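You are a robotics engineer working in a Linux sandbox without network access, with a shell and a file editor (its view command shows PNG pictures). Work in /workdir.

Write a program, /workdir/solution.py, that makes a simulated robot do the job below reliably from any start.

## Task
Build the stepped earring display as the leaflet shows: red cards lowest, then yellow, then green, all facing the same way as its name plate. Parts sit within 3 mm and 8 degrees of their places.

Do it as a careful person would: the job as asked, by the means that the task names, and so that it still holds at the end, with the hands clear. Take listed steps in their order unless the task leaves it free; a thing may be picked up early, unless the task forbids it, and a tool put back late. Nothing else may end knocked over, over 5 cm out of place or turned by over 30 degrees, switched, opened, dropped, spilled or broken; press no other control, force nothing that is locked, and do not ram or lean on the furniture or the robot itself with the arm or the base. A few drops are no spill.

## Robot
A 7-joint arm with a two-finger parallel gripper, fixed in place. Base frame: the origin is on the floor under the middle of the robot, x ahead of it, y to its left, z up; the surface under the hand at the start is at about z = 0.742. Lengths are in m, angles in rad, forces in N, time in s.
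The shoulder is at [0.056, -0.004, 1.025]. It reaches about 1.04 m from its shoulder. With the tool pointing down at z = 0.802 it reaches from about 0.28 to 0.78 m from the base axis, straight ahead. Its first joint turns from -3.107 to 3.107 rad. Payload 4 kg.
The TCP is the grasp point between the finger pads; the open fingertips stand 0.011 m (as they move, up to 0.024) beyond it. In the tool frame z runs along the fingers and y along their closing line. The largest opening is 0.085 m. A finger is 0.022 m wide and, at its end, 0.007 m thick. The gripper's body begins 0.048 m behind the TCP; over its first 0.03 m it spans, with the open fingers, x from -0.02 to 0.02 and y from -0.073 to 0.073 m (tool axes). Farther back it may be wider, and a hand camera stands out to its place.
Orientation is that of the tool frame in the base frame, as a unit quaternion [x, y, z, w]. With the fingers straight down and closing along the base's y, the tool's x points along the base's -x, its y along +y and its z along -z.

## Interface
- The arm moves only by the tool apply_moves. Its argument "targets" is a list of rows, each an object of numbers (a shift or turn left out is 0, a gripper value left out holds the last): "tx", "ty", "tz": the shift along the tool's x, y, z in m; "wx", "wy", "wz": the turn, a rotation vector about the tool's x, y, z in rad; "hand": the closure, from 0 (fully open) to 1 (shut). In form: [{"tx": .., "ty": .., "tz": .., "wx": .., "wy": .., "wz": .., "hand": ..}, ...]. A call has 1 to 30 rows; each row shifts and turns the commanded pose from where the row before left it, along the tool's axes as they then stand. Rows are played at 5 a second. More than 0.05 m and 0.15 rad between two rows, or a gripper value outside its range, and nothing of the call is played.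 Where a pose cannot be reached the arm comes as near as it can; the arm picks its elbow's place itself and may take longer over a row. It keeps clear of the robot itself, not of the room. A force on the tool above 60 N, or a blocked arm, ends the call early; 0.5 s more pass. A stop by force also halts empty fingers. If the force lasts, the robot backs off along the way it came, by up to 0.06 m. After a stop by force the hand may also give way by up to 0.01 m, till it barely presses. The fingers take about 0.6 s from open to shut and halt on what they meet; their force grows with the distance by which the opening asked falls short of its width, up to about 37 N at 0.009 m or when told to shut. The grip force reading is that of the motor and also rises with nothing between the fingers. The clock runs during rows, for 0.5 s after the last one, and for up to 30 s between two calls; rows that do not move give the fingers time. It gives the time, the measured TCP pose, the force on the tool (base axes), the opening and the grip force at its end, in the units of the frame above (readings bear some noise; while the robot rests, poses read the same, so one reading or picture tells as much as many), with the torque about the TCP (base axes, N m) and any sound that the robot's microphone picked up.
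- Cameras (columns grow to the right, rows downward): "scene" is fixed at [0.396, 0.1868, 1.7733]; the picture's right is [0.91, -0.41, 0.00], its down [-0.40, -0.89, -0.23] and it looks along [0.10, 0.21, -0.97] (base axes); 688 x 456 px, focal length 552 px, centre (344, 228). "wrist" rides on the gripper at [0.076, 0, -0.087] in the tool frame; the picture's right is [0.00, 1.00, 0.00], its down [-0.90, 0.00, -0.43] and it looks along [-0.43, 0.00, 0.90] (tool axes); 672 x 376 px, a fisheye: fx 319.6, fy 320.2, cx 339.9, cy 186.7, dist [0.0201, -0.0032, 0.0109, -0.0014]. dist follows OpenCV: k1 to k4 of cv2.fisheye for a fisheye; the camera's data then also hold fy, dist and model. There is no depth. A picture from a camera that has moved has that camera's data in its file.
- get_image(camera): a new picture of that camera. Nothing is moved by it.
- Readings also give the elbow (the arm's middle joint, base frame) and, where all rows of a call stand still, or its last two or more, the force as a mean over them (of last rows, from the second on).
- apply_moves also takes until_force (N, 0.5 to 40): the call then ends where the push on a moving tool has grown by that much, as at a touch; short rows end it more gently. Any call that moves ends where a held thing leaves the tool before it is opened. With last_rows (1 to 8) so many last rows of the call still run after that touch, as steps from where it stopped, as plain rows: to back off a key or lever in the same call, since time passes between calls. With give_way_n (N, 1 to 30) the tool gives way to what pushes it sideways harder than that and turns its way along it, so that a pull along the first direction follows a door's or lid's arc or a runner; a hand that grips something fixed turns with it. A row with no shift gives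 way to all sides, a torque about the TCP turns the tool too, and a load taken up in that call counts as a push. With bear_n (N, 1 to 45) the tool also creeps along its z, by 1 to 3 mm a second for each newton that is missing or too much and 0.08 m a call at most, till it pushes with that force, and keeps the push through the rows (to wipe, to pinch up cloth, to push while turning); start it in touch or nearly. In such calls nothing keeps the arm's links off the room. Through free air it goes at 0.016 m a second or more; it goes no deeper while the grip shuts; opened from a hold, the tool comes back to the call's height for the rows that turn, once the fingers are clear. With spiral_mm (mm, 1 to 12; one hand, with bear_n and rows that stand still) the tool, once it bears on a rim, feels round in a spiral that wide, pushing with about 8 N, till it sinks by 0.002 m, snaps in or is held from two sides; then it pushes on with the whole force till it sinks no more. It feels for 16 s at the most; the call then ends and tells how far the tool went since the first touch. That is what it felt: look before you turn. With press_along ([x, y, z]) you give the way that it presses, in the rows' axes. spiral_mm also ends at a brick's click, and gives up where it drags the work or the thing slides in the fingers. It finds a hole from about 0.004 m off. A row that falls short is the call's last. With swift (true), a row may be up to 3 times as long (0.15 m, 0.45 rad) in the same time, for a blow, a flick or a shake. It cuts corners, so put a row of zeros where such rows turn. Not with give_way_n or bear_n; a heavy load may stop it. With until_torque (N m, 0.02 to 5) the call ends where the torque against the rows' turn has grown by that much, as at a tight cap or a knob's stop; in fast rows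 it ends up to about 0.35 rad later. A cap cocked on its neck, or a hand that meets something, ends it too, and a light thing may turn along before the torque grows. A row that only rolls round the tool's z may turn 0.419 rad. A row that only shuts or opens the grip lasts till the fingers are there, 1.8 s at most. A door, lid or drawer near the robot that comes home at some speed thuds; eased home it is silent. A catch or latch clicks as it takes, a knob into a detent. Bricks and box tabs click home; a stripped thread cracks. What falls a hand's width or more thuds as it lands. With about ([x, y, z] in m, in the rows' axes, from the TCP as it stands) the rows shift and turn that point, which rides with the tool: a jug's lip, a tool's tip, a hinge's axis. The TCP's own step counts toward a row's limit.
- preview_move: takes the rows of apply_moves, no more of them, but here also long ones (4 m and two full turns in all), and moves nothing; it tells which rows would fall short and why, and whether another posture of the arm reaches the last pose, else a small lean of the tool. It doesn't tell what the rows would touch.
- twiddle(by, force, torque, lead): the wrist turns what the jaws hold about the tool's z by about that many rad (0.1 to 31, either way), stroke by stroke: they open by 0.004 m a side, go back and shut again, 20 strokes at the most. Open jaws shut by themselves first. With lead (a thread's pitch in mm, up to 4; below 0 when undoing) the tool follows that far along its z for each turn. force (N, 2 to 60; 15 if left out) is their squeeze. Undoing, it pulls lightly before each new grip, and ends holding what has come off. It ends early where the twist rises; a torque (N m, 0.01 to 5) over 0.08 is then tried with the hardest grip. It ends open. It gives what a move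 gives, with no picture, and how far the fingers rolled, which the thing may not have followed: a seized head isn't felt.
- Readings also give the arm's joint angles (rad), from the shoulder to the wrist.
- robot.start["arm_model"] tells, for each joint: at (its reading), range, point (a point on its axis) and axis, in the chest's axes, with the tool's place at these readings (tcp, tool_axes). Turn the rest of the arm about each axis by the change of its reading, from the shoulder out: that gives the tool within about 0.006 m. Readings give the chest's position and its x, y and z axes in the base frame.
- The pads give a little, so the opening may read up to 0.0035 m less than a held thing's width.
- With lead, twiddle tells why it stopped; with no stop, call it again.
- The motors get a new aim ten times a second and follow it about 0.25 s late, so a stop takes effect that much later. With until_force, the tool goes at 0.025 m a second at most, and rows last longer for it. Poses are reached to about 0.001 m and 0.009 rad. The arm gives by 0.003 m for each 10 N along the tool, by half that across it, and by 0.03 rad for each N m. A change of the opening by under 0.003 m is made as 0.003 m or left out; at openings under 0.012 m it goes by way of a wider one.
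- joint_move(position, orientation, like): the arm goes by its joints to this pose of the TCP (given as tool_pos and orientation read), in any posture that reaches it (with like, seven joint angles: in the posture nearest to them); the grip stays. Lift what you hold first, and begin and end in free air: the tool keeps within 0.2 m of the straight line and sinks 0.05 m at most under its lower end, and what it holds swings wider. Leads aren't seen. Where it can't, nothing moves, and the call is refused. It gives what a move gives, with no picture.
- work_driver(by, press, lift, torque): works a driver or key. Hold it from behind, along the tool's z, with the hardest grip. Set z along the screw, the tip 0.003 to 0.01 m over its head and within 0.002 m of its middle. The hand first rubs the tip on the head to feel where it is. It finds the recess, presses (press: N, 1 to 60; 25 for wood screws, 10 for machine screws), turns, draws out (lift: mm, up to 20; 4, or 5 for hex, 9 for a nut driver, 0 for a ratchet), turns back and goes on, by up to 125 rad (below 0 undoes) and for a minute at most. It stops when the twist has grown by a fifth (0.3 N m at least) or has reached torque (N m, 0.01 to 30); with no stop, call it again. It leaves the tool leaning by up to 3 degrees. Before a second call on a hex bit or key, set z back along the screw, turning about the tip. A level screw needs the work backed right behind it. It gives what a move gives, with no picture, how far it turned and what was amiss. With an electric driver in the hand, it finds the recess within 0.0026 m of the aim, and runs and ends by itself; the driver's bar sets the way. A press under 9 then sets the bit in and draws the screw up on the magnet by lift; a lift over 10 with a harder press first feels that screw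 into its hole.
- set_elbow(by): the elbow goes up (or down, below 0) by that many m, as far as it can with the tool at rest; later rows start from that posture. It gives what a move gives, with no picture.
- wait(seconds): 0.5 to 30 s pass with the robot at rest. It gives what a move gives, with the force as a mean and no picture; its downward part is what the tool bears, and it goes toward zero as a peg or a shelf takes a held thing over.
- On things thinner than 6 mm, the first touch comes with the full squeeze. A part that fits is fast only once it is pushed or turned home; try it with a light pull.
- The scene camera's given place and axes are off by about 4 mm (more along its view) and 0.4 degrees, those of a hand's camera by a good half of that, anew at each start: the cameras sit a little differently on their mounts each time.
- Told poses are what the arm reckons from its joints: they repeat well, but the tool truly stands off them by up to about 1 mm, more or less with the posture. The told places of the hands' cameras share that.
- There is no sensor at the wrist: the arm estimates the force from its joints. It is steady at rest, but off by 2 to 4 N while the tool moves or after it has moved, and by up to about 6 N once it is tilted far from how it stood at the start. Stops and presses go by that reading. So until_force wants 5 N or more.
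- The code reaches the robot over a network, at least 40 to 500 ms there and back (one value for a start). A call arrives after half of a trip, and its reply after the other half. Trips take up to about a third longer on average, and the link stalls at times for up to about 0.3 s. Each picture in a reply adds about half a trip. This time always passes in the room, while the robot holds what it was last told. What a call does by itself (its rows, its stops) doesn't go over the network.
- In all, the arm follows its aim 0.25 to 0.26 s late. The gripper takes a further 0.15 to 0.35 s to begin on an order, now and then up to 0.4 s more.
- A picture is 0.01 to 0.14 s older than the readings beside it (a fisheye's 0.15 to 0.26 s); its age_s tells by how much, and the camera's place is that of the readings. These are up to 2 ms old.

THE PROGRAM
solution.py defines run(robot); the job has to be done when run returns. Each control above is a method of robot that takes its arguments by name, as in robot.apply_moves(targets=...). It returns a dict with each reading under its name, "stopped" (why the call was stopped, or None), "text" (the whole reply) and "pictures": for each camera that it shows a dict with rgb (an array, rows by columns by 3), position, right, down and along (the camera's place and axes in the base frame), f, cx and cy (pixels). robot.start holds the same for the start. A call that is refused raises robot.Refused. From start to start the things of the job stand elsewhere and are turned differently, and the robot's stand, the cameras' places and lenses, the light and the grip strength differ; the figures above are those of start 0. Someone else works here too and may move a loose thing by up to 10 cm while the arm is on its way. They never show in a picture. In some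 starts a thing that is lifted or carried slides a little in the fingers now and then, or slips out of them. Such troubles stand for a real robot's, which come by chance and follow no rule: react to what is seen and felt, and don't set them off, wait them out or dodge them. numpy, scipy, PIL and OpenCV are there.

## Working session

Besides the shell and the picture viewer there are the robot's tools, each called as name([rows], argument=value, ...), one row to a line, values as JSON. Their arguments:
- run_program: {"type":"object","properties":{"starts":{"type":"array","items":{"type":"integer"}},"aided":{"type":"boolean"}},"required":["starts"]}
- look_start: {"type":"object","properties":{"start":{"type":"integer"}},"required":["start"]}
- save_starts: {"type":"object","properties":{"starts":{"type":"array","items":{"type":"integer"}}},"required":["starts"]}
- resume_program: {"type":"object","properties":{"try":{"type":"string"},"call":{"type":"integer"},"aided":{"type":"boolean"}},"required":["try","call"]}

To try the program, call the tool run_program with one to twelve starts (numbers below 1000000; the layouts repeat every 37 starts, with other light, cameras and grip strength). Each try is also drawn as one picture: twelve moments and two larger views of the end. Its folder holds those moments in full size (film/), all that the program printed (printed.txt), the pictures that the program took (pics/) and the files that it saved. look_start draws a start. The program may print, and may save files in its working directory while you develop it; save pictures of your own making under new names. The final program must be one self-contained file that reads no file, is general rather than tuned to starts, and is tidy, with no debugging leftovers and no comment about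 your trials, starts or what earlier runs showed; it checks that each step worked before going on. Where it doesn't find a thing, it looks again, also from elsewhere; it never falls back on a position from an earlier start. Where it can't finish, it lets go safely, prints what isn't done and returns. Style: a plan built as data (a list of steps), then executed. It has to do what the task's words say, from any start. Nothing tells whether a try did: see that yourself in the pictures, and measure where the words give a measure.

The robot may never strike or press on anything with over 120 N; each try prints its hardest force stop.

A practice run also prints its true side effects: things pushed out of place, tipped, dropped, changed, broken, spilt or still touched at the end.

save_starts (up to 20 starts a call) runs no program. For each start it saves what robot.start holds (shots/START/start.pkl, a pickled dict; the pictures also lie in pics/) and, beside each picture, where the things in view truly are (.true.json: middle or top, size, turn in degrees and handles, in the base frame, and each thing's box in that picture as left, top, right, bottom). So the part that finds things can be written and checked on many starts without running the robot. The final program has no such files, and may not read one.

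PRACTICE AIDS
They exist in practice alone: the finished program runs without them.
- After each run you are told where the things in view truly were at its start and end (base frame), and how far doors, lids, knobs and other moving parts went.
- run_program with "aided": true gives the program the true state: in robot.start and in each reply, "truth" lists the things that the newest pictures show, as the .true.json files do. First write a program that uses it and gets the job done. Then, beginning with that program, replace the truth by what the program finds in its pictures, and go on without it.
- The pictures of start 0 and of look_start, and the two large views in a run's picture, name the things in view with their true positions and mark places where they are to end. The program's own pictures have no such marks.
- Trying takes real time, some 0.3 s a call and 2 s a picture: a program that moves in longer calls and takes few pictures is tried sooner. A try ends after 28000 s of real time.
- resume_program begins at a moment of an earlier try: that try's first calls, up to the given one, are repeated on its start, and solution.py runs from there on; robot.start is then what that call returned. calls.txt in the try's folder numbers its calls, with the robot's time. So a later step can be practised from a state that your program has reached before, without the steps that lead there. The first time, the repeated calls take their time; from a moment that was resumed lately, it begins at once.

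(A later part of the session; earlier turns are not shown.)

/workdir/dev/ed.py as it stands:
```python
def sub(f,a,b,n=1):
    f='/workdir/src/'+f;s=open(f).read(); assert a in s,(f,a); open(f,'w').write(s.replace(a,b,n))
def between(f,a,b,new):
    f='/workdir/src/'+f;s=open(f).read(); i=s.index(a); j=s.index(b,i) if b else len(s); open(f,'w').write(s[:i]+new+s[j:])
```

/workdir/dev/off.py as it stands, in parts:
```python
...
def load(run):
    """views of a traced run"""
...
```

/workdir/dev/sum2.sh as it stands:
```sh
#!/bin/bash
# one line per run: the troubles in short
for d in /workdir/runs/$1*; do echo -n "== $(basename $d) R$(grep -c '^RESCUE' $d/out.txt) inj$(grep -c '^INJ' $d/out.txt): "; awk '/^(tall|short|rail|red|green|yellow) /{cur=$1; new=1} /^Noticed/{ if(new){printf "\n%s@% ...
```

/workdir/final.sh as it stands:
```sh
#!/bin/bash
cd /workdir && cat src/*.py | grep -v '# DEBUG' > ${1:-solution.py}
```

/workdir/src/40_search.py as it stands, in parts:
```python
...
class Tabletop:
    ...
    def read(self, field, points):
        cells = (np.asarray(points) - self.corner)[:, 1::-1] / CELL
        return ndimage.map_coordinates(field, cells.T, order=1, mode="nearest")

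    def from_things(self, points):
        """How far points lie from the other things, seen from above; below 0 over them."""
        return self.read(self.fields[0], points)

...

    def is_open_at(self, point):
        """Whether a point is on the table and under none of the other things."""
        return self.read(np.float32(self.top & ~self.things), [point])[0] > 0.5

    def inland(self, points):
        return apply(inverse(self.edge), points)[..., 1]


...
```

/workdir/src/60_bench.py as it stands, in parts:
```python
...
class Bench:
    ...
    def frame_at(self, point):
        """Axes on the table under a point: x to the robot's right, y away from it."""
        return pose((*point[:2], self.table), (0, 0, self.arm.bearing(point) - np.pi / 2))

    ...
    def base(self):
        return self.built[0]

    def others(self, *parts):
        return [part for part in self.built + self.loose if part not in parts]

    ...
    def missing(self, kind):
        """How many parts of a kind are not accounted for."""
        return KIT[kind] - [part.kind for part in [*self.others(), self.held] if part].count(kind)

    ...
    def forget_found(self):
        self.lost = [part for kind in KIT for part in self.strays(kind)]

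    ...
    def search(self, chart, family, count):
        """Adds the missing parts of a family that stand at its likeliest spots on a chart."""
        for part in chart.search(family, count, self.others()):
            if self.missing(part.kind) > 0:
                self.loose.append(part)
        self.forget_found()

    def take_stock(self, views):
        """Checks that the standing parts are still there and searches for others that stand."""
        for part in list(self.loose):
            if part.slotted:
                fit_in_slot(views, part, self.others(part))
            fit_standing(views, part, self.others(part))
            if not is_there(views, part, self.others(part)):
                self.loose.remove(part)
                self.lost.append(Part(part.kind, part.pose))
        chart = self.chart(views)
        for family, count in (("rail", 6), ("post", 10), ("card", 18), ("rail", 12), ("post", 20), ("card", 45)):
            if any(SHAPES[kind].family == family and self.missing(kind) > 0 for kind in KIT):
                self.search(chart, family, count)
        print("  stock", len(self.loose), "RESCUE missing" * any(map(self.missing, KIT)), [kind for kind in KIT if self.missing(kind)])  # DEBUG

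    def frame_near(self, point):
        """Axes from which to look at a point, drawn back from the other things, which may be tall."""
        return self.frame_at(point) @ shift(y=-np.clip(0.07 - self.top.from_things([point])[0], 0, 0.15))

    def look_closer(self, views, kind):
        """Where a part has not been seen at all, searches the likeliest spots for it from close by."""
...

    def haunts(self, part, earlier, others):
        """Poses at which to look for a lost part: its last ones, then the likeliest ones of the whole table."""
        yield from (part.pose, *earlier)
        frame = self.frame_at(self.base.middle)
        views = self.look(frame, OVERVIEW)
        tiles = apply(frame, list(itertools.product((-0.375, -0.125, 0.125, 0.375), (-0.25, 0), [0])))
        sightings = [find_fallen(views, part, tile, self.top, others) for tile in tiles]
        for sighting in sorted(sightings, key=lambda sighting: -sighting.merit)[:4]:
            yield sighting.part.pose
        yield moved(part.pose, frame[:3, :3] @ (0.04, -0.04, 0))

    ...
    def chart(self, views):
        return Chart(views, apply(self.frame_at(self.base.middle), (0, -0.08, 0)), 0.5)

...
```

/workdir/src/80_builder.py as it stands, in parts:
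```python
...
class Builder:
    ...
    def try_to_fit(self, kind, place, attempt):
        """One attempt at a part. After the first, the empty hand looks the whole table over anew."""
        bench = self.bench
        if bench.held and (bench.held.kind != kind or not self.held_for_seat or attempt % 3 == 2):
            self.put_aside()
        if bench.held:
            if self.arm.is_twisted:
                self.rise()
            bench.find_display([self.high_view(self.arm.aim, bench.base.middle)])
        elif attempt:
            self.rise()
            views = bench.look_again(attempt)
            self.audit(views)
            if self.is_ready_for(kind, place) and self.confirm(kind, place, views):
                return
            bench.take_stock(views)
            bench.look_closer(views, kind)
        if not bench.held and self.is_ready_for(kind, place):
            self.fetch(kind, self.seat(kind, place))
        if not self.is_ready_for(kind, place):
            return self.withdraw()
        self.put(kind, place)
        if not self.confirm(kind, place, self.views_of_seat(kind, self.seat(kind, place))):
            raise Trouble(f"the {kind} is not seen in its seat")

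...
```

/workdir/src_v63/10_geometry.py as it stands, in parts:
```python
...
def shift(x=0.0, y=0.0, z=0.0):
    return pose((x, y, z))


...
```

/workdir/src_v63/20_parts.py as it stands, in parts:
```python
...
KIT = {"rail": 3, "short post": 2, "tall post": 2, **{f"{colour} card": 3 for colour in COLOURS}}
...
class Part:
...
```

```bash
cd /workdir; grep -n "^tall\|^short\|^rail\|^red\|^green\|^yellow\|RESCUE\|Noticed\|found\|stock\|CLOSER" runs/064_start328/out.txt | cut -c1-150; echo;  grep -n "^tall\|^short\|^rail\|^red\|^green\|^yellow\|RESCUE\|Noticed\|found\|stock\|CLOSER" runs/064_start293/out.txt | cut -c1-150
```

```text
1:  stock 13 RESCUE missing ['rail', 'tall post', 'yellow card']
4:tall post [-0.1   0.06  0.02] 44.3
19:tall post [0.1  0.06 0.02] 120.3
20:RESCUE tall post 123.9
31:  found 36 [499.6 150.6 761.2]
43:short post [-0.1   0.    0.02] 268.0
55:short post [0.1  0.   0.02] 305.5
67:rail [ 0.   -0.06  0.02] 340.5
79:rail [0.   0.   0.05] 379.5
80:RESCUE rail 383.0
82:  found 69 [350.3 317.5 739.8]
94:rail [0.   0.06 0.08] 464.2
106:green card [-0.06  0.06  0.08] 504.4
115:green card [0.   0.06 0.08] 536.2
126:green card [0.06 0.06 0.08] 580.0
135:yellow card [-0.06  0.    0.05] 618.5
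146:yellow card [0.   0.   0.05] 655.8
147:RESCUE yellow card 659.7
162:  found 131 [254.1 494.4 766.5]
175:yellow card [0.06 0.   0.05] 927.1
184:red card [-0.06 -0.06  0.02] 963.0
193:red card [ 0.   -0.06  0.02] 1001.3
206:red card [ 0.06 -0.06  0.02] 1045.8

1:  stock 13 RESCUE missing ['rail', 'tall post', 'yellow card']
4:tall post [-0.1   0.06  0.02] 40.9
16:tall post [0.1  0.06 0.02] 113.7
17:RESCUE tall post 117.4
28:  found 35 [633.1  44.1 760.3]
40:short post [-0.1   0.    0.02] 260.9
52:short post [0.1  0.   0.02] 299.2
64:rail [ 0.   -0.06  0.02] 336.7
86:rail [0.   0.   0.05] 407.9
89:RESCUE rail 417.7
91:  found 73 [530.3 198.9 739.4]
103:rail [0.   0.06 0.08] 496.5
107:Noticed: the rail is not where it was.
110:  stock 9 RESCUE missing ['yellow card']
122:green card [-0.06  0.06  0.08] 598.2
156:Noticed: the green card is not seen in its seat.
159:  stock 7 RESCUE missing ['yellow card', 'green card']
160:RESCUE green card 794.5
175:  found 159 [678.4 328.8 847.3]
195:green card [0.   0.06 0.08] 1082.2
204:green card [0.06 0.06 0.08] 1123.8
213:yellow card [-0.06  0.    0.05] 1159.8
222:yellow card [0.   0.   0.05] 1192.9
223:RESCUE yellow card 1197.0
234:  found 209 [567.8 556.1 766.8]
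244:yellow card [0.06 0.   0.05] 1360.0
249:Noticed: the part has slipped out of the fingers.
252:  stock 3 RESCUE missing ['yellow card']
253:RESCUE yellow card 1428.7
255:  found 231 [455.7 433.1 748.5]
261:RESCUE yellow card 1480.4
263:  found 236 [477.5 355.1 744.2]
269:RESCUE yellow card 1533.8
271:  found 241 [489.8 340.7 741.3]
277:RESCUE yellow card 1582.4
279:  found 246 [489.9 339.9 732.9]
285:RESCUE yellow card 1631.2
287:  found 251 [504.6 242.1 733.5]
293:RESCUE yellow card 1691.4
295:  found 256 [605.9 -25.3 732.9]
303:RESCUE yellow card 1737.3
305:  found 261 [565.9 -49.8 731.9]
331:red card [-0.06 -0.06  0.02] 1860.8
340:red card [ 0.   -0.06  0.02] 1901.1
349:red card [ 0.06 -0.06  0.02] 1941.7
```

```bash
cd /workdir; grep -n "\.lost\|strays" src/*.py | cut -c1-170; sed -n 19,32p runs/064_start328/out.txt | cut -c1-150; python3 - <<'E'
import pickle
log=pickle.load(open('/workdir/runs/064_start328/log.pkl','rb'))
for i in range(9,24): print(i,log[i]['tag'],log[i]['t'],len(log[i]['loose']),[(k,p[:3,3].round(3).tolist()) for k,p,s in log[i]['lost']])
E
```

```text
src/60_bench.py:34:        self.lost = []                      # parts that have gone astray, as they were last known
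src/60_bench.py:99:        self.mount, self.table, self.lost = np.eye(4), TABLE, []
src/60_bench.py:120:    def strays(self, kind):
src/60_bench.py:121:        return [part for part in self.lost if part.kind == kind][:max(0, self.missing(kind))]
src/60_bench.py:124:        self.lost = [part for kind in KIT for part in self.strays(kind)]
src/60_bench.py:129:            self.lost.append(Part(self.held.kind, self.arm.tool @ self.held.pose))
src/60_bench.py:147:                self.lost.append(Part(part.kind, part.pose))
src/60_bench.py:161:            return self.missing(kind) > len(self.strays(kind))
src/60_bench.py:187:        others = self.others() + [other for other in self.lost if other in self.sighted]
src/70_grasp.py:143:    for card in (part for part in bench.lost if part.shape.family == "card"):
src/80_builder.py:206:        origin = self.reach_for(part, grasp) if part in self.bench.lost else self.approach(part, grasp)
src/80_builder.py:221:        for parts in (self.bench.built, self.bench.loose, self.bench.lost):
src/80_builder.py:321:        self.bench.lost.append(rail)
src/80_builder.py:388:                bench.lost.remove(part)
src/80_builder.py:402:            part = part if part in bench.lost else bench.lost[-1]
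src/80_builder.py:428:        bench.lost.pop()
src/80_builder.py:447:        self.recover(bench.lost[-1], None)
src/80_builder.py:538:        if bench.strays(kind) and (self.hopeless[kind] < 3 or not any(part.kind == kind for part in bench.loose)):
src/80_builder.py:540:            self.recover(bench.strays(kind)[-1], seat)
src/80_builder.py:575:                bench.lost.append(Part(part.kind, part.pose))
tall post [0.1  0.06 0.02] 120.3
RESCUE tall post 123.9
  fallen 0.10 z40 [-0.11  0.34 -0.93]| 0.09 z53 [ 0.08 -0.72 -0.69]| 0.03 z31 [ 0.99 -0.06  0.15]|
  fallen 0.18 z10 [ 0.49  0.87 -0.01]| 0.14 z17 [-0.86  0.51 -0.08]| 0.09 z32 [-0.55  0.64 -0.53]|
  fallen 0.16 z10 [ 0.67 -0.74 -0.  ]| 0.11 z27 [-0.76 -0.48 -0.44]| 0.05 z22 [-0.17  0.89 -0.43]|
  fallen 0.11 z42 [ 0.05  0.43 -0.9 ]| 0.07 z53 [-0.1  -0.66 -0.75]| 0.07 z76 [-0.24  0.08 -0.97]|
  fallen 0.28 z8 [0.54 0.84 0.04]| 0.20 z10 [ 0.48  0.88 -0.04]| 0.18 z44 [ 0.27  0.06 -0.96]|
  fallen 0.74 z30 [-0.  0.  1.]| 0.37 z30 [-0. -0. -1.]| 0.27 z33 [-0.32  0.13  0.94]|
  fallen 0.74 z30 [-0. -0.  1.]| 0.37 z30 [-0.   -0.01 -1.  ]| 0.08 z28 [-0.69  0.21 -0.7 ]|
  fallen 0.10 z37 [ 0.09 -0.29  0.95]| 0.00 z21 [-0.78  0.56  0.27]| -0.01 z15 [ 0.97  0.24 -0.04]|
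  fallen 0.27 z17 [-0.56 -0.76 -0.33]| 0.14 z18 [ 0.69  0.72 -0.05]| -0.05 z28 [-0.76  0.64  0.08]|
  fallen 0.77 z30 [-0.  0.  1.]| 0.77 z30 [ 0. -0.  1.]| 0.42 z30 [-0. -0. -1.]|
  found 36 [499.6 150.6 761.2]
 take cost 0.0 pitch -0 lean 0.0 0.0
9 execute/survey/survey/look 41.6 0 []
10 execute/survey/survey/look 44.3 0 []
11 take/grip/approach/high_view 85.4 13 []
12 take/grip/approach/close_view 88.0 13 []
13 fit_part/try_to_fit/fetch/take 96.0 12 []
14 try_to_fit/put/insert/high_view 100.7 12 []
15 fit_part/try_to_fit/put/insert 103.5 12 []
16 fit_part/try_to_fit/put/insert 108.8 12 []
17 execute/fit_part/try_to_fit/views_of_seat 118.2 12 [('tall post', [0.439, 0.522, 0.747])]
18 fit_part/try_to_fit/views_of_seat/high_view 120.3 12 [('tall post', [0.439, 0.522, 0.747])]
19 fetch/recover/seek/look 126.1 12 [('tall post', [0.439, 0.522, 0.747])]
20 fetch/recover/seek/look 128.6 12 [('tall post', [0.439, 0.522, 0.747])]
21 fetch/recover/seek/look 132.3 12 [('tall post', [0.439, 0.522, 0.747])]
22 fetch/recover/seek/look 135.2 12 [('tall post', [0.439, 0.522, 0.747])]
23 fetch/recover/seek/look 137.3 12 [('tall post', [0.439, 0.522, 0.747])]
```

```bash
cd /workdir; sed -n 128,160p src/70_grasp.py; sed -n 372,432p src/80_builder.py; diff src_v63/60_bench.py src/60_bench.py | head -120
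```

```text
    grasps = [NO_GRASP]
    ways = {"rail": [rail_holds], "card": [side_holds], "post": [side_holds, end_holds]}[part.shape.family]
    for (hold, cost), spare in itertools.product(itertools.chain(*(way(part.shape) for way in ways)), (0.016, 0.007)):
        tool = part.pose @ hold
        if tool[2, 2] < -0.5:
            opening = min(width_between(part, tool) + spare, WIDEST)
            cost += awkwardness(bench, tool, opening) + 0.5 * (1 + tool[2, 2]) + 0.4 * (spare < 0.01)
            grasps.append(Grasp(cost, opening, tool, part.pose, None, None))
    return min(grasps, key=lambda grasp: grasp.cost)


def room(bench, points):
    """How much bare table there is round the places under some points. A lane is kept for a fallen card."""
    top, places = bench.top, np.column_stack([points[:, :2], np.full(len(points), bench.table)])
    gaps = [part.solids[0].gap(apply(inverse(part.pose), places)) for part in bench.others()]
    for card in (part for part in bench.lost if part.shape.family == "card"):
        lane = np.linspace(card.middle - 0.1 * top.edge[:3, 1], apply(top.edge, (BERTH, 0.05, 0)), 20)
        gaps.append(np.linalg.norm((places[:, None] - lane)[..., :2], axis=2).min(1) - 0.025)
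    return np.min([top.from_things(places), top.from_holder(places), top.inland(places) - 0.02, *gaps], axis=0)


def free_spots(bench, count):
    """The roomiest places on the table within easy reach, the best first."""
    top, arm = bench.top, bench.arm
    places = top.grid[::15, ::15][ndimage.binary_erosion(top.top[::15, ::15], iterations=3)]
    way, reach = (np.linalg.norm(places - point, axis=1) for point in (arm.tool[:3, 3], arm.shoulder))
    return places[np.argsort(0.05 * way + 0.1 * abs(reach - 0.6) - np.minimum(room(bench, places), 0.08))[:count]]


def resting(held, spot, tool):
    """The tool's pose, turned like tool, in which the held part rests on a spot."""
    tool = pose(spot, tool[:3, :3])
    return raised(tool, spot[2] - apply(tool, held.skin)[:, 2].min())
        elif part.shape.family == "card" and stalls < 4 and not fenced:
            self.work_to_edge(part, views, seat, stalls)
        elif part.kind == "rail" and stalls < 4 and part.middle[2] < bench.table + BOARD:
            self.drag_clear(part)
        else:
            raise ShutIn(f"the fallen {part.kind} cannot be picked up")

    def recover(self, part, seat):
        """Works on a fallen part until it stands among the others or is held ready for its seat, if one is given."""
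        bench = self.bench
        self.rise()
        trail = []
        for _ in range(MOVES):
            print("RESCUE", part.kind, self.arm.reading["t"])  # DEBUG
            views = bench.seek(part, [earlier.pose for earlier in trail[-1:]])
            if part.shape.family != "card" and tilt(part.pose) < 0.15 and part.pose[2, 3] < bench.table + 0.005:
                bench.lost.remove(part)
                bench.loose.append(Part(part.kind, raised(levelled(part.pose), bench.table - part.pose[2, 3])))
                return fit_standing(views, bench.loose[-1], bench.others(bench.loose[-1]))
            stalls = sum(np.abs(part.skin - earlier.skin).max() < 0.008 for earlier in trail)
            trail.append(Part(part.kind, part.pose))
            try:
                self.work_on(part, views, seat, stalls)
            except ShutIn:
                if not self.rails_over(part):
                    raise
                self.take_apart(max(self.rails_over(part), key=lambda rail: rail.middle[2]))
                trail = []
            if bench.held:
                return
            part = part if part in bench.lost else bench.lost[-1]
        raise Trouble(f"the fallen {part.kind} is not yet picked up")

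    # a part that has fallen into the display

    def rails_over(self, part):
        """The fitted rails, if the part lies on the base or leans on the display."""
        within = self.bench.from_base([part.middle]) < 0.015
        return [rail for rail in self.bench.built if rail.kind == "rail" and within]

    def stow(self):
        """Puts the held card back into the holder."""
        def option(slot):
            return best_option(bench, held.shape, slot, inverse(held.pose), (LET_GO,), bench.others())

        bench, held = self.bench, self.bench.held
        bench.vacant.sort(key=lambda slot: option(slot).cost)
        slot = bench.vacant[0]
        self.insert(slot, lambda view: slot)
        bench.vacant.pop(0)
        card = Part(held.kind, slot, slotted=True)
        views = self.views_of_seat(card.kind, slot)
        fit_in_slot(views, card, bench.others())
        print(" STOWED", views[-1].index, rel(card.pose, slot), "%.2f" % agreement(views, [card], bench.others()))  # DEBUG
        if agreement(views, [card], bench.others()) < IN_PLACE["card"]:
            raise Trouble(f"the {card.kind} is not seen in the holder")
        bench.lost.pop()
        bench.loose.append(card)

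    def take_apart(self, rail):
        """Takes a rail off the display again, its cards first. A later pass of the plan puts them back."""
19a20,24
> def sidestep(attempt):
>     """A small shift of the camera's places, another for each attempt after the first."""
>     return turn(z=2.4 * attempt) @ shift(x=0.03 * (attempt > 0)) @ turn(z=-2.4 * attempt)
> 
> 
75c80
<     def find_base(self):
---
>     def find_base(self, attempt):
83c88
<             views = self.look(frame, GLANCE)
---
>             views = self.look(frame @ sidestep(attempt), GLANCE)
85,86c90
<                 base = Part("base", guess)
<                 fit(views, [[base]], FLOATING, radius=8, calibrate=True)
---
>                 base = fit_base(views, guess)
93c97
<     def survey(self):
---
>     def survey(self, attempt):
95c99,100
<         base, views = self.find_base()
---
>         self.mount, self.table, self.lost = np.eye(4), TABLE, []
>         base, views = self.find_base(attempt)
98c103
<         views += self.look(frame, OVERVIEW)
---
>         views += self.look(frame @ sidestep(attempt), OVERVIEW)
104a110,111
>         if len(self.loose) < 0.75 * sum(KIT.values()) or not is_there(views, base, []):
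>             raise Trouble("too few of the parts are recognised")
124a132,138
>     def search(self, chart, family, count):
>         """Adds the missing parts of a family that stand at its likeliest spots on a chart."""
>         for part in chart.search(family, count, self.others()):
>             if self.missing(part.kind) > 0:
>                 self.loose.append(part)
>         self.forget_found()
> 
137,140c151
<                 for part in chart.search(family, count, self.others()):
<                     if self.missing(part.kind) > 0:
<                         self.loose.append(part)
<         self.forget_found()
---
>                 self.search(chart, family, count)
142a154,171
>     def frame_near(self, point):
>         """Axes from which to look at a point, drawn back from the other things, which may be tall."""
>         return self.frame_at(point) @ shift(y=-np.clip(0.07 - self.top.from_things([point])[0], 0, 0.15))
> 
>     def look_closer(self, views, kind):
>         """Where a part has not been seen at all, searches the likeliest spots for it from close by."""
>         def is_unseen():
>             return self.missing(kind) > len(self.strays(kind))
> 
>         family = SHAPES[kind].family
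>         points = [guess[:3, 3] for guess in self.chart(views).guesses(family, 20)] if is_unseen() else []
>         points = [point for point in points if self.top.is_open_at(point)
>                   and all(part.gap([[*point[:2], part.middle[2]]]) > 0.01 for part in self.others())]
>         for point in points[:3]:
>             if is_unseen():
>                 self.search(Chart(self.look(self.frame_near(point), AROUND), point, 0.15), family, 12)
>                 print("  CLOSER", mm(point), self.missing(kind))  # DEBUG
> 
161,162c190
<             nearer = np.clip(0.07 - self.top.from_things([guess.middle])[0], 0, 0.15)
<             frame = self.frame_at(guess.middle) @ shift(y=-nearer)
---
>             frame = self.frame_near(guess.middle)
191,192c219
<         aside = turn(z=2.4 * attempt) @ shift(x=0.03) @ turn(z=-2.4 * attempt)
<         views = self.look(self.frame_at(self.base.middle) @ aside, OVERVIEW)
---
>         views = self.look(self.frame_at(self.base.middle) @ sidestep(attempt), OVERVIEW)
```

```bash
cd /workdir; cat > /tmp/e.py <<'E'
exec(open('dev/ed.py').read())
f='60_bench.py'
between(f,'    def search(self, chart','    def take_stock','')
between(f,'    def frame_near(','    def haunts(','')
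sub(f,'''                self.search(chart, family, count)
''','''                for part in chart.search(family, count, self.others()):
                    if self.missing(part.kind) > 0:
                        self.loose.append(part)
        self.lost += [Part(kind, self.base.pose) for kind in KIT for _ in range(self.missing(kind))]
        self.forget_found()
''')
sub(f,'''        """Checks that the standing parts are still there and searches for others that stand."""
''','''        """Checks that the standing parts are still there and searches for others. The rest count as lost."""
''')
sub(f,'''            frame = self.frame_near(guess.middle)
''','''            nearer = np.clip(0.07 - self.top.from_things([guess.middle])[0], 0, 0.15)
            frame = self.frame_at(guess.middle) @ shift(y=-nearer)
''')
between('40_search.py','    def is_open_at(','    def inland(','')
sub('80_builder.py','''            bench.look_closer(views, kind)
''','')
E
python3 /tmp/e.py; diff -r src_v63 src | grep -c '^[<>]'; sed -n 122,194p runs/064_start293/out.txt | cut -c1-170 | grep -v "fallen"; ./build.sh
```

```text
48
green card [-0.06  0.06  0.08] 598.2
 take cost 0.4 pitch -0 lean 0.0 0.0
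  part 98 [ 0.   0.  -0.  -0.   0.   4.3] 0.81
  part 99 [-0.  -0.2 -0.  -0.   0.   5.1] 0.76
  shut 2.6 2.4 [-0.2, -1.4, 1.5]
  display [-0.6 -0.2 -0.8  0.  -0.  -0.8] 0.90
  display [ 0.5 -0.1  0.3  0.  -0.   0.6] 0.85
  down [-0.3  0.8 27.1  7.6 -0.4 -2.7] [-0.9, -0.3, 2.1] [-0.09, -0.23, 0.17]
  SLID by touch 15.9
  display [-0.1 -0.1  0.4  0.   0.  -1.4] 0.88
  down [ 0.2  1.2 10.7 -7.8  2.5  6.4] [-2.0, 1.5, 0.3] [-0.39, -0.19, 0.09]
  display [ 0.2  0.2  0.1  0.  -0.   1. ] 0.87
  down [ 0.5  0.4 10.7  4.1 -2.3 -5.3] [-1.3, 0.5, 0.7] [-0.32, -0.23, 0.23]
  display [-0.3  0.  -0.4  0.  -0.  -0.1] 0.87
  down [ 0.   0.8 11.1 -2.4  1.   2.3] [-1.3, -0.9, 0.4] [-0.01, -0.23, 0.26]
  display [ 0.3 -0.   0.   0.  -0.  -0.1] 0.88
  down [ 0.4  0.2 11.1 -2.4  1.   4.5] [-0.1, 0.3, 1.5] [-0.21, 0.0, 0.28]
  display [-0.1 -0.2  0.2  0.  -0.  -0.1] 0.87
  down [-0.2  0.3 10.8  4.8  0.4 -3.7] [-1.4, 1.5, 1.6] [-0.49, -0.26, -0.02]
  SLID by touch -0.4
  display [-0.1 -0.  -0.   0.  -0.   0.3] 0.87
  down [-0.2  0.9 11.1  3.  -0.5  3. ] [-2.2, 0.3, -0.6] [-0.21, -0.33, 0.17]
  display [ 0.2 -0.   0.   0.  -0.  -0.4] 0.88
  down [ 0.5  0.5 11.  -0.7  2.   3.4] [-2.0, -0.7, 1.4] [-0.19, -0.26, 0.17]
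  display [-0.2  0.  -0.2  0.  -0.   0.6] 0.88
  down [-0.3  0.1 11.1 -3.5  2.8 -3.3] [0.4, 0.6, 1.9] [-0.18, 0.04, 0.29]
  SPIRAL None [0.0008, -0.003, -0.0006]
  down [ 2.1  0.5 10.6  5.3  7.6 -1.5] [-0.4, 4.2, 7.5] [-0.17, 0.09, -0.07]
  SLID by touch -0.8
  display [-0.1  0.6  0.2 -0.  -0.  -0.6] 0.87
  down [-0.   1.1 11.1 -4.1 -4.4  6.9] [-2.7, 0.1, 1.4] [-0.15, -0.45, 0.28]
  SPIRAL None [0.0037, -0.0008, -0.0062]
  down [ 2.1  3.8  4.5 -1.5 -0.7  0.6] [1.6, -6.6, 9.2] [-0.4, -0.38, 0.03]
 PLACED 113 [ -0.4   1.3  -0.1 -31.2  -0.1  -4.8] 0.40 0.25
Noticed: the green card is not seen in its seat.
  audit 0.60 0.58 0.44 0.44 0.81 0.82 0.71
 PLACED 121 [ -1.    0.5  -0.2 -26.3  -0.3  -0.2] 0.24 0.23
  stock 7 RESCUE missing ['yellow card', 'green card']
RESCUE green card 794.5
  found 159 [678.4 328.8 847.3]
  direct 5.8 side inf
  shut 2.6 2.4 [-0.7, 0.6, 0.2]
  display [-0.1  0.5  1.2 -0.   0.  -2.8] 0.91
  display [ 0.1 -0.2 -0.4 -0.   0.  -0.1] 0.87
  down [ 0.2  0.6 10.4 -0.7 -0.3  5.5] [-2.1, -0.3, 0.9] [-0.05, -0.18, 0.31]
  display [ 0.  -0.1  0.3 -0.  -0.   0.1] 0.87
  down [ 0.2  0.   9.9 -0.7 -1.5 -4. ] [-1.8, 1.2, 2.8] [-0.27, -0.29, 0.27]
  display [ 0.  -0.2 -0.5  0.  -0.   0.7] 0.87
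  down [-0.3  0.2 10.7 -0.7 -1.5 -5.3] [-1.5, 0.0, 3.8] [0.07, 0.09, 0.18]
  display [ 0.2  0.2 -0.1  0.  -0.   0.2] 0.87
  down [-0.1  0.9 10.6  4.4  2.6  5. ] [0.4, 0.6, 1.5] [0.02, 0.06, 0.28]
  display [-0.2  0.2  0.2  0.  -0.  -0.2] 0.88
  down [ 0.6 -0.   9.6  3.2 -1.1 -2.7] [-0.2, 1.0, 1.1] [-0.13, -0.11, 0.13]
  display [-0.2 -0.3 -0.1 -0.  -0.  -0.5] 0.87
  down [-0.9  0.4  9.5 -6.4  1.1  5.7] [-1.6, 2.1, 3.7] [-0.19, -0.1, 0.08]
  SLID by touch 0.2
  display [ 0.5 -0.1 -0.2  0.  -0.   1.7] 0.86
  down [ 0.6 -0.4  0.4 -2.5  0.3 -5.3] [-0.5, -0.6, 3.4] [0.18, 0.06, 0.23]
 PLACED 170 [-0.   0.2  0.6  1.  -0.2 -4.9] 0.80 0.77
```

run_program(starts=[335,336,337,338,339,340,341,342,343,344,345,346])

```text
start 335: the simulator could not run this start; take another

start 336: the simulator could not run this start; take another

start 337: the simulator could not run this start; take another

start 338: the simulator could not run this start; take another

start 339: the simulator could not run this start; take another

start 340: the simulator could not run this start; take another

start 341: the simulator could not run this start; take another

start 342: the simulator could not run this start; take another

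start 343: the simulator could not run this start; take another

start 344: the simulator could not run this start; take another

start 345: the simulator could not run this start; take another

start 346: the simulator could not run this start; take another
```

```bash
cd /workdir; ls -la solution.py; python -c "import solution; print('imports')"; rm -rf __pycache__; ls -d runs/06[4-9]* ; free -m; df -h /workdir /tmp | tail -2; ps -u $(id -u) -o pid,rss,etime,cmd --sort=-rss | head -8 | cut -c1-160
```

```text
-rw-r--r-- 1 agent agent 133695 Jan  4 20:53 solution.py
imports
runs/064_start293
runs/064_start328
               total        used        free      shared  buff/cache   available
Mem:            3984         414        3465          13         378        3570
Swap:              0           0           0
/dev/vda        252G   14G   68G  17% /
/dev/vda        252G   14G   68G  17% /
  PID   RSS     ELAPSED CMD
29181  3900       00:00 ps -u 1000 -o pid,rss,etime,cmd --sort=-rss
  450  3552    20:50:43 bash /dev/fd/3
29168  3332       00:00 bash /dev/fd/3
29183  3316       00:00 cut -c1-160
29182  3228       00:00 head -8
29169  2908       00:00 bash /dev/fd/3
```

run_program(starts=[347,348])

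```text
start 347: the program ran to its end; ended at 1286 s after 614 calls; force stops 0; side effects: none; picture: runs/066_start347/film.png
truly, at the start (base frame, m): display base middle [0.422, 0.438, 0.758], turned -37.0 degrees; short post middle [0.734, 0.341, 0.765], turned 98.0 degrees; short post middle [0.463, 0.132, 0.765], turned -165.0 degrees; tall post middle [0.559, 0.341, 0.78], turned -100.0 degrees; tall post middle [0.578, 0.242, 0.78], turned 100.0 degrees; card rail middle [0.261, 0.249, 0.751], turned -34.0 degrees; card rail middle [0.363, 0.262, 0.751], turned 151.0 degrees; card rail middle [0.335, 0.35, 0.751], turned -33.0 degrees; red earring card middle [0.126, 0.53, 0.778], turned -33.0 degrees; red earring card middle [0.125, 0.388, 0.778], turned -33.0 degrees; red earring card middle [0.222, 0.54, 0.778], turned -33.0 degrees; yellow earring card middle [0.061, 0.429, 0.778], turned -33.0 degrees; yellow earring card middle [0.19, 0.489, 0.778], turned -33.0 degrees; yellow earring card middle [0.191, 0.631, 0.778], turned -33.0 degrees; green earring card middle [0.094, 0.48, 0.778], turned -33.0 degrees; green earring card middle [0.158, 0.581, 0.778], turned -33.0 degrees
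truly, at the end (base frame, m): display base middle [0.424, 0.437, 0.758], turned -37.0 degrees; short post middle [0.507, 0.374, 0.781], turned -163.0 degrees; short post middle [0.34, 0.5, 0.781], turned 24.0 degrees; tall post middle [0.372, 0.543, 0.796], turned -91.0 degrees; tall post middle [0.54, 0.418, 0.796], turned 64.0 degrees; card rail middle [0.456, 0.48, 0.827], turned 143.0 degrees; card rail middle [0.423, 0.437, 0.797], turned 143.0 degrees; card rail middle [0.391, 0.393, 0.767], turned 143.0 degrees; red earring card middle [0.341, 0.43, 0.794], turned -36.0 degrees; red earring card middle [0.442, 0.356, 0.794], turned -37.0 degrees; red earring card middle [0.392, 0.393, 0.794], turned -37.0 degrees; yellow earring card middle [0.422, 0.436, 0.824], turned -37.0 degrees; yellow earring card middle [0.473, 0.4, 0.824], turned -37.0 degrees; yellow earring card middle [0.373, 0.474, 0.824], turned -37.0 degrees; green earring card middle [0.456, 0.479, 0.854], turned -37.0 degrees; green earring card middle [0.407, 0.517, 0.854], turned -37.0 degrees
cpu 144 pics 198

start 348: the program ran to its end; ended at 1794 s after 782 calls; force stops 0; side effects: none; picture: runs/066_start348/film.png
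truly, at the start (base frame, m): display base middle [0.445, 0.443, 0.751], turned -41.0 degrees; short post middle [0.542, 0.209, 0.758], turned -40.0 degrees; short post middle [0.591, 0.19, 0.758], turned 2.0 degrees; tall post middle [0.562, 0.112, 0.773], turned -18.0 degrees; tall post middle [0.457, 0.195, 0.773], turned 30.0 degrees; card rail middle [0.28, 0.258, 0.744], turned -49.0 degrees; card rail middle [0.317, 0.296, 0.744], turned -51.0 degrees; card rail middle [0.377, 0.329, 0.744], turned -47.0 degrees; red earring card middle [0.198, 0.562, 0.771], turned -47.0 degrees; red earring card middle [0.161, 0.424, 0.771], turned -47.0 degrees; red earring card middle [0.293, 0.547, 0.771], turned -47.0 degrees; yellow earring card middle [0.11, 0.48, 0.771], turned -47.0 degrees; yellow earring card middle [0.249, 0.506, 0.771], turned -47.0 degrees; yellow earring card middle [0.286, 0.643, 0.771], turned -47.0 degrees; green earring card middle [0.154, 0.521, 0.771], turned -47.0 degrees; green earring card middle [0.242, 0.602, 0.771], turned -47.0 degrees
truly, at the end (base frame, m): display base middle [0.445, 0.443, 0.751], turned -41.0 degrees; short post middle [0.524, 0.374, 0.774], turned 128.0 degrees; short post middle [0.367, 0.512, 0.774], turned -174.0 degrees; tall post middle [0.402, 0.554, 0.789], turned -55.0 degrees; tall post middle [0.56, 0.416, 0.789], turned 72.0 degrees; card rail middle [0.481, 0.485, 0.82], turned 139.0 degrees; card rail middle [0.446, 0.443, 0.79], turned -42.0 degrees; card rail middle [0.41, 0.402, 0.76], turned 139.0 degrees; red earring card middle [0.363, 0.443, 0.787], turned -41.0 degrees; red earring card middle [0.457, 0.361, 0.787], turned -41.0 degrees; red earring card middle [0.41, 0.402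, 0.787], turned -41.0 degrees; yellow earring card middle [0.446, 0.444, 0.817], turned -41.0 degrees; yellow earring card middle [0.492, 0.403, 0.817], turned -42.0 degrees; yellow earring card middle [0.4, 0.484, 0.817], turned -42.0 degrees; green earring card middle [0.481, 0.485, 0.847], turned -41.0 degrees; green earring card middle [0.528, 0.444, 0.847], turned -41.0 degrees
cpu 247 pics 271
```

```bash
cd /workdir; dev/sum2.sh 066; grep -h "^mount" runs/066*/out.txt; for d in runs/066*; do grep "^LEAN" $d/out.txt | tail -1; done; ./final.sh /tmp/final.py; wc -l /tmp/final.py; awk 'length>120' /tmp/final.py | wc -l; grep -n "print(\|open(\|import \|DEBUG\|truth\|debug" /tmp/final.py; python -m pyflakes /tmp/final.py 2>&1 | head; sed -n 1,50p /tmp/final.py
```

```text
== 066_start347 R8 inj0:  red@158; DROP; The display is built.;
== 066_start348 R10 inj0:  tall@10; DROP; tall@28; movedx2; short@77; DROPx2; rail@133; moved; yellow@215; DROP; The display is built.;
mount [ 1.9 -1.2 -1.7  2.5 -4.3 -0.9] table 0.7428 16
mount [ 0.7 -2.3 -7.   0.5 -0.8 -2.7] table 0.7361 16
LEAN 1 10 9 4 47 1 2 2 1 | off 0.7 1.4 1.3 1.2 1.9 0.8 1.1 0.7 0.6
LEAN 9 6 3 3 1 2 3 1 0 | off 1.2 0.7 0.4 0.9 0.5 0.4 0.5 0.5 1.2
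2531 /tmp/final.py
0
8:import itertools
9:from collections import Counter, namedtuple
10:from contextlib import suppress
11:from functools import cached_property, lru_cache
13:import cv2
14:import numpy as np
15:from scipy import ndimage
16:from scipy.sparse import csr_matrix
17:from scipy.sparse.csgraph import dijkstra
18:from scipy.spatial.transform import Rotation
763:        self.top = self.footprint(self.grid[labels == np.bincount(labels.ravel(), minlength=2)[1:].argmax() + 1])
767:                covered &= ~self.footprint(part.skin)
770:        cards = self.footprint([part.middle for part in known if part.slotted])
788:    def footprint(self, points):
1627:    top, under = bench.top, ndimage.binary_dilation(bench.top.footprint(card.skin), iterations=2)
1628:    walls, steps, heights = top.things | top.footprint(bench.base.skin), np.zeros_like(under), 1.0 * top.things
1630:                         *((top.footprint(part.skin), part.pose[2, 3] + part.shape.height) for part in bench.others())]:
2376:        print(f"Noticed: {trouble}.")
2528:            print("The display is built.")
2531:    print("Not done:", *failed, sep="\n  ")
python3.13: No module named pyflakes
"""Builds the stepped earring display.

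The job is the list PLAN at the end of this file. Every part is found in pictures, measured by
fitting its outline to them, carried to its seat, lowered until it touches and then checked.
Lengths are in metres, angles in radians, and poses are 4 x 4 transforms.
"""

import itertools
from collections import Counter, namedtuple
from contextlib import suppress
from functools import cached_property, lru_cache

import cv2
import numpy as np
from scipy import ndimage
from scipy.sparse import csr_matrix
from scipy.sparse.csgraph import dijkstra
from scipy.spatial.transform import Rotation


class Trouble(Exception):
    """A step did not work out; it may be tried again."""


class Dropped(Trouble):
    """The part has left the fingers."""


class ShutIn(Trouble):
    """The hand has no room to work on a part."""


class FellShort(Trouble):
    """The arm has not reached the pose asked for."""


# A step also fails where the pictures leave nothing to reckon with.
SETBACKS = (Trouble, ValueError, IndexError, cv2.error)


# ---------------------------------------------------------------- geometry

UP = np.array([0.0, 0.0, 1.0])
AXES = np.eye(3)


def unit(v):
    v = np.asarray(v, float)
    return v / (np.linalg.norm(v, axis=-1, keepdims=True) + 1e-12)
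```

```bash
cd /workdir; ./final.sh && python -c "import solution; print(len(solution.PLAN), 'steps')" && rm -rf __pycache__; md5sum solution.py; grep -n -i "#.*\(start [0-9]\|trial\|run [0-9]\|earlier run\)" solution.py
```

```text
21 steps
f23adc63a53c2467965089a94da5bd84  solution.py
```

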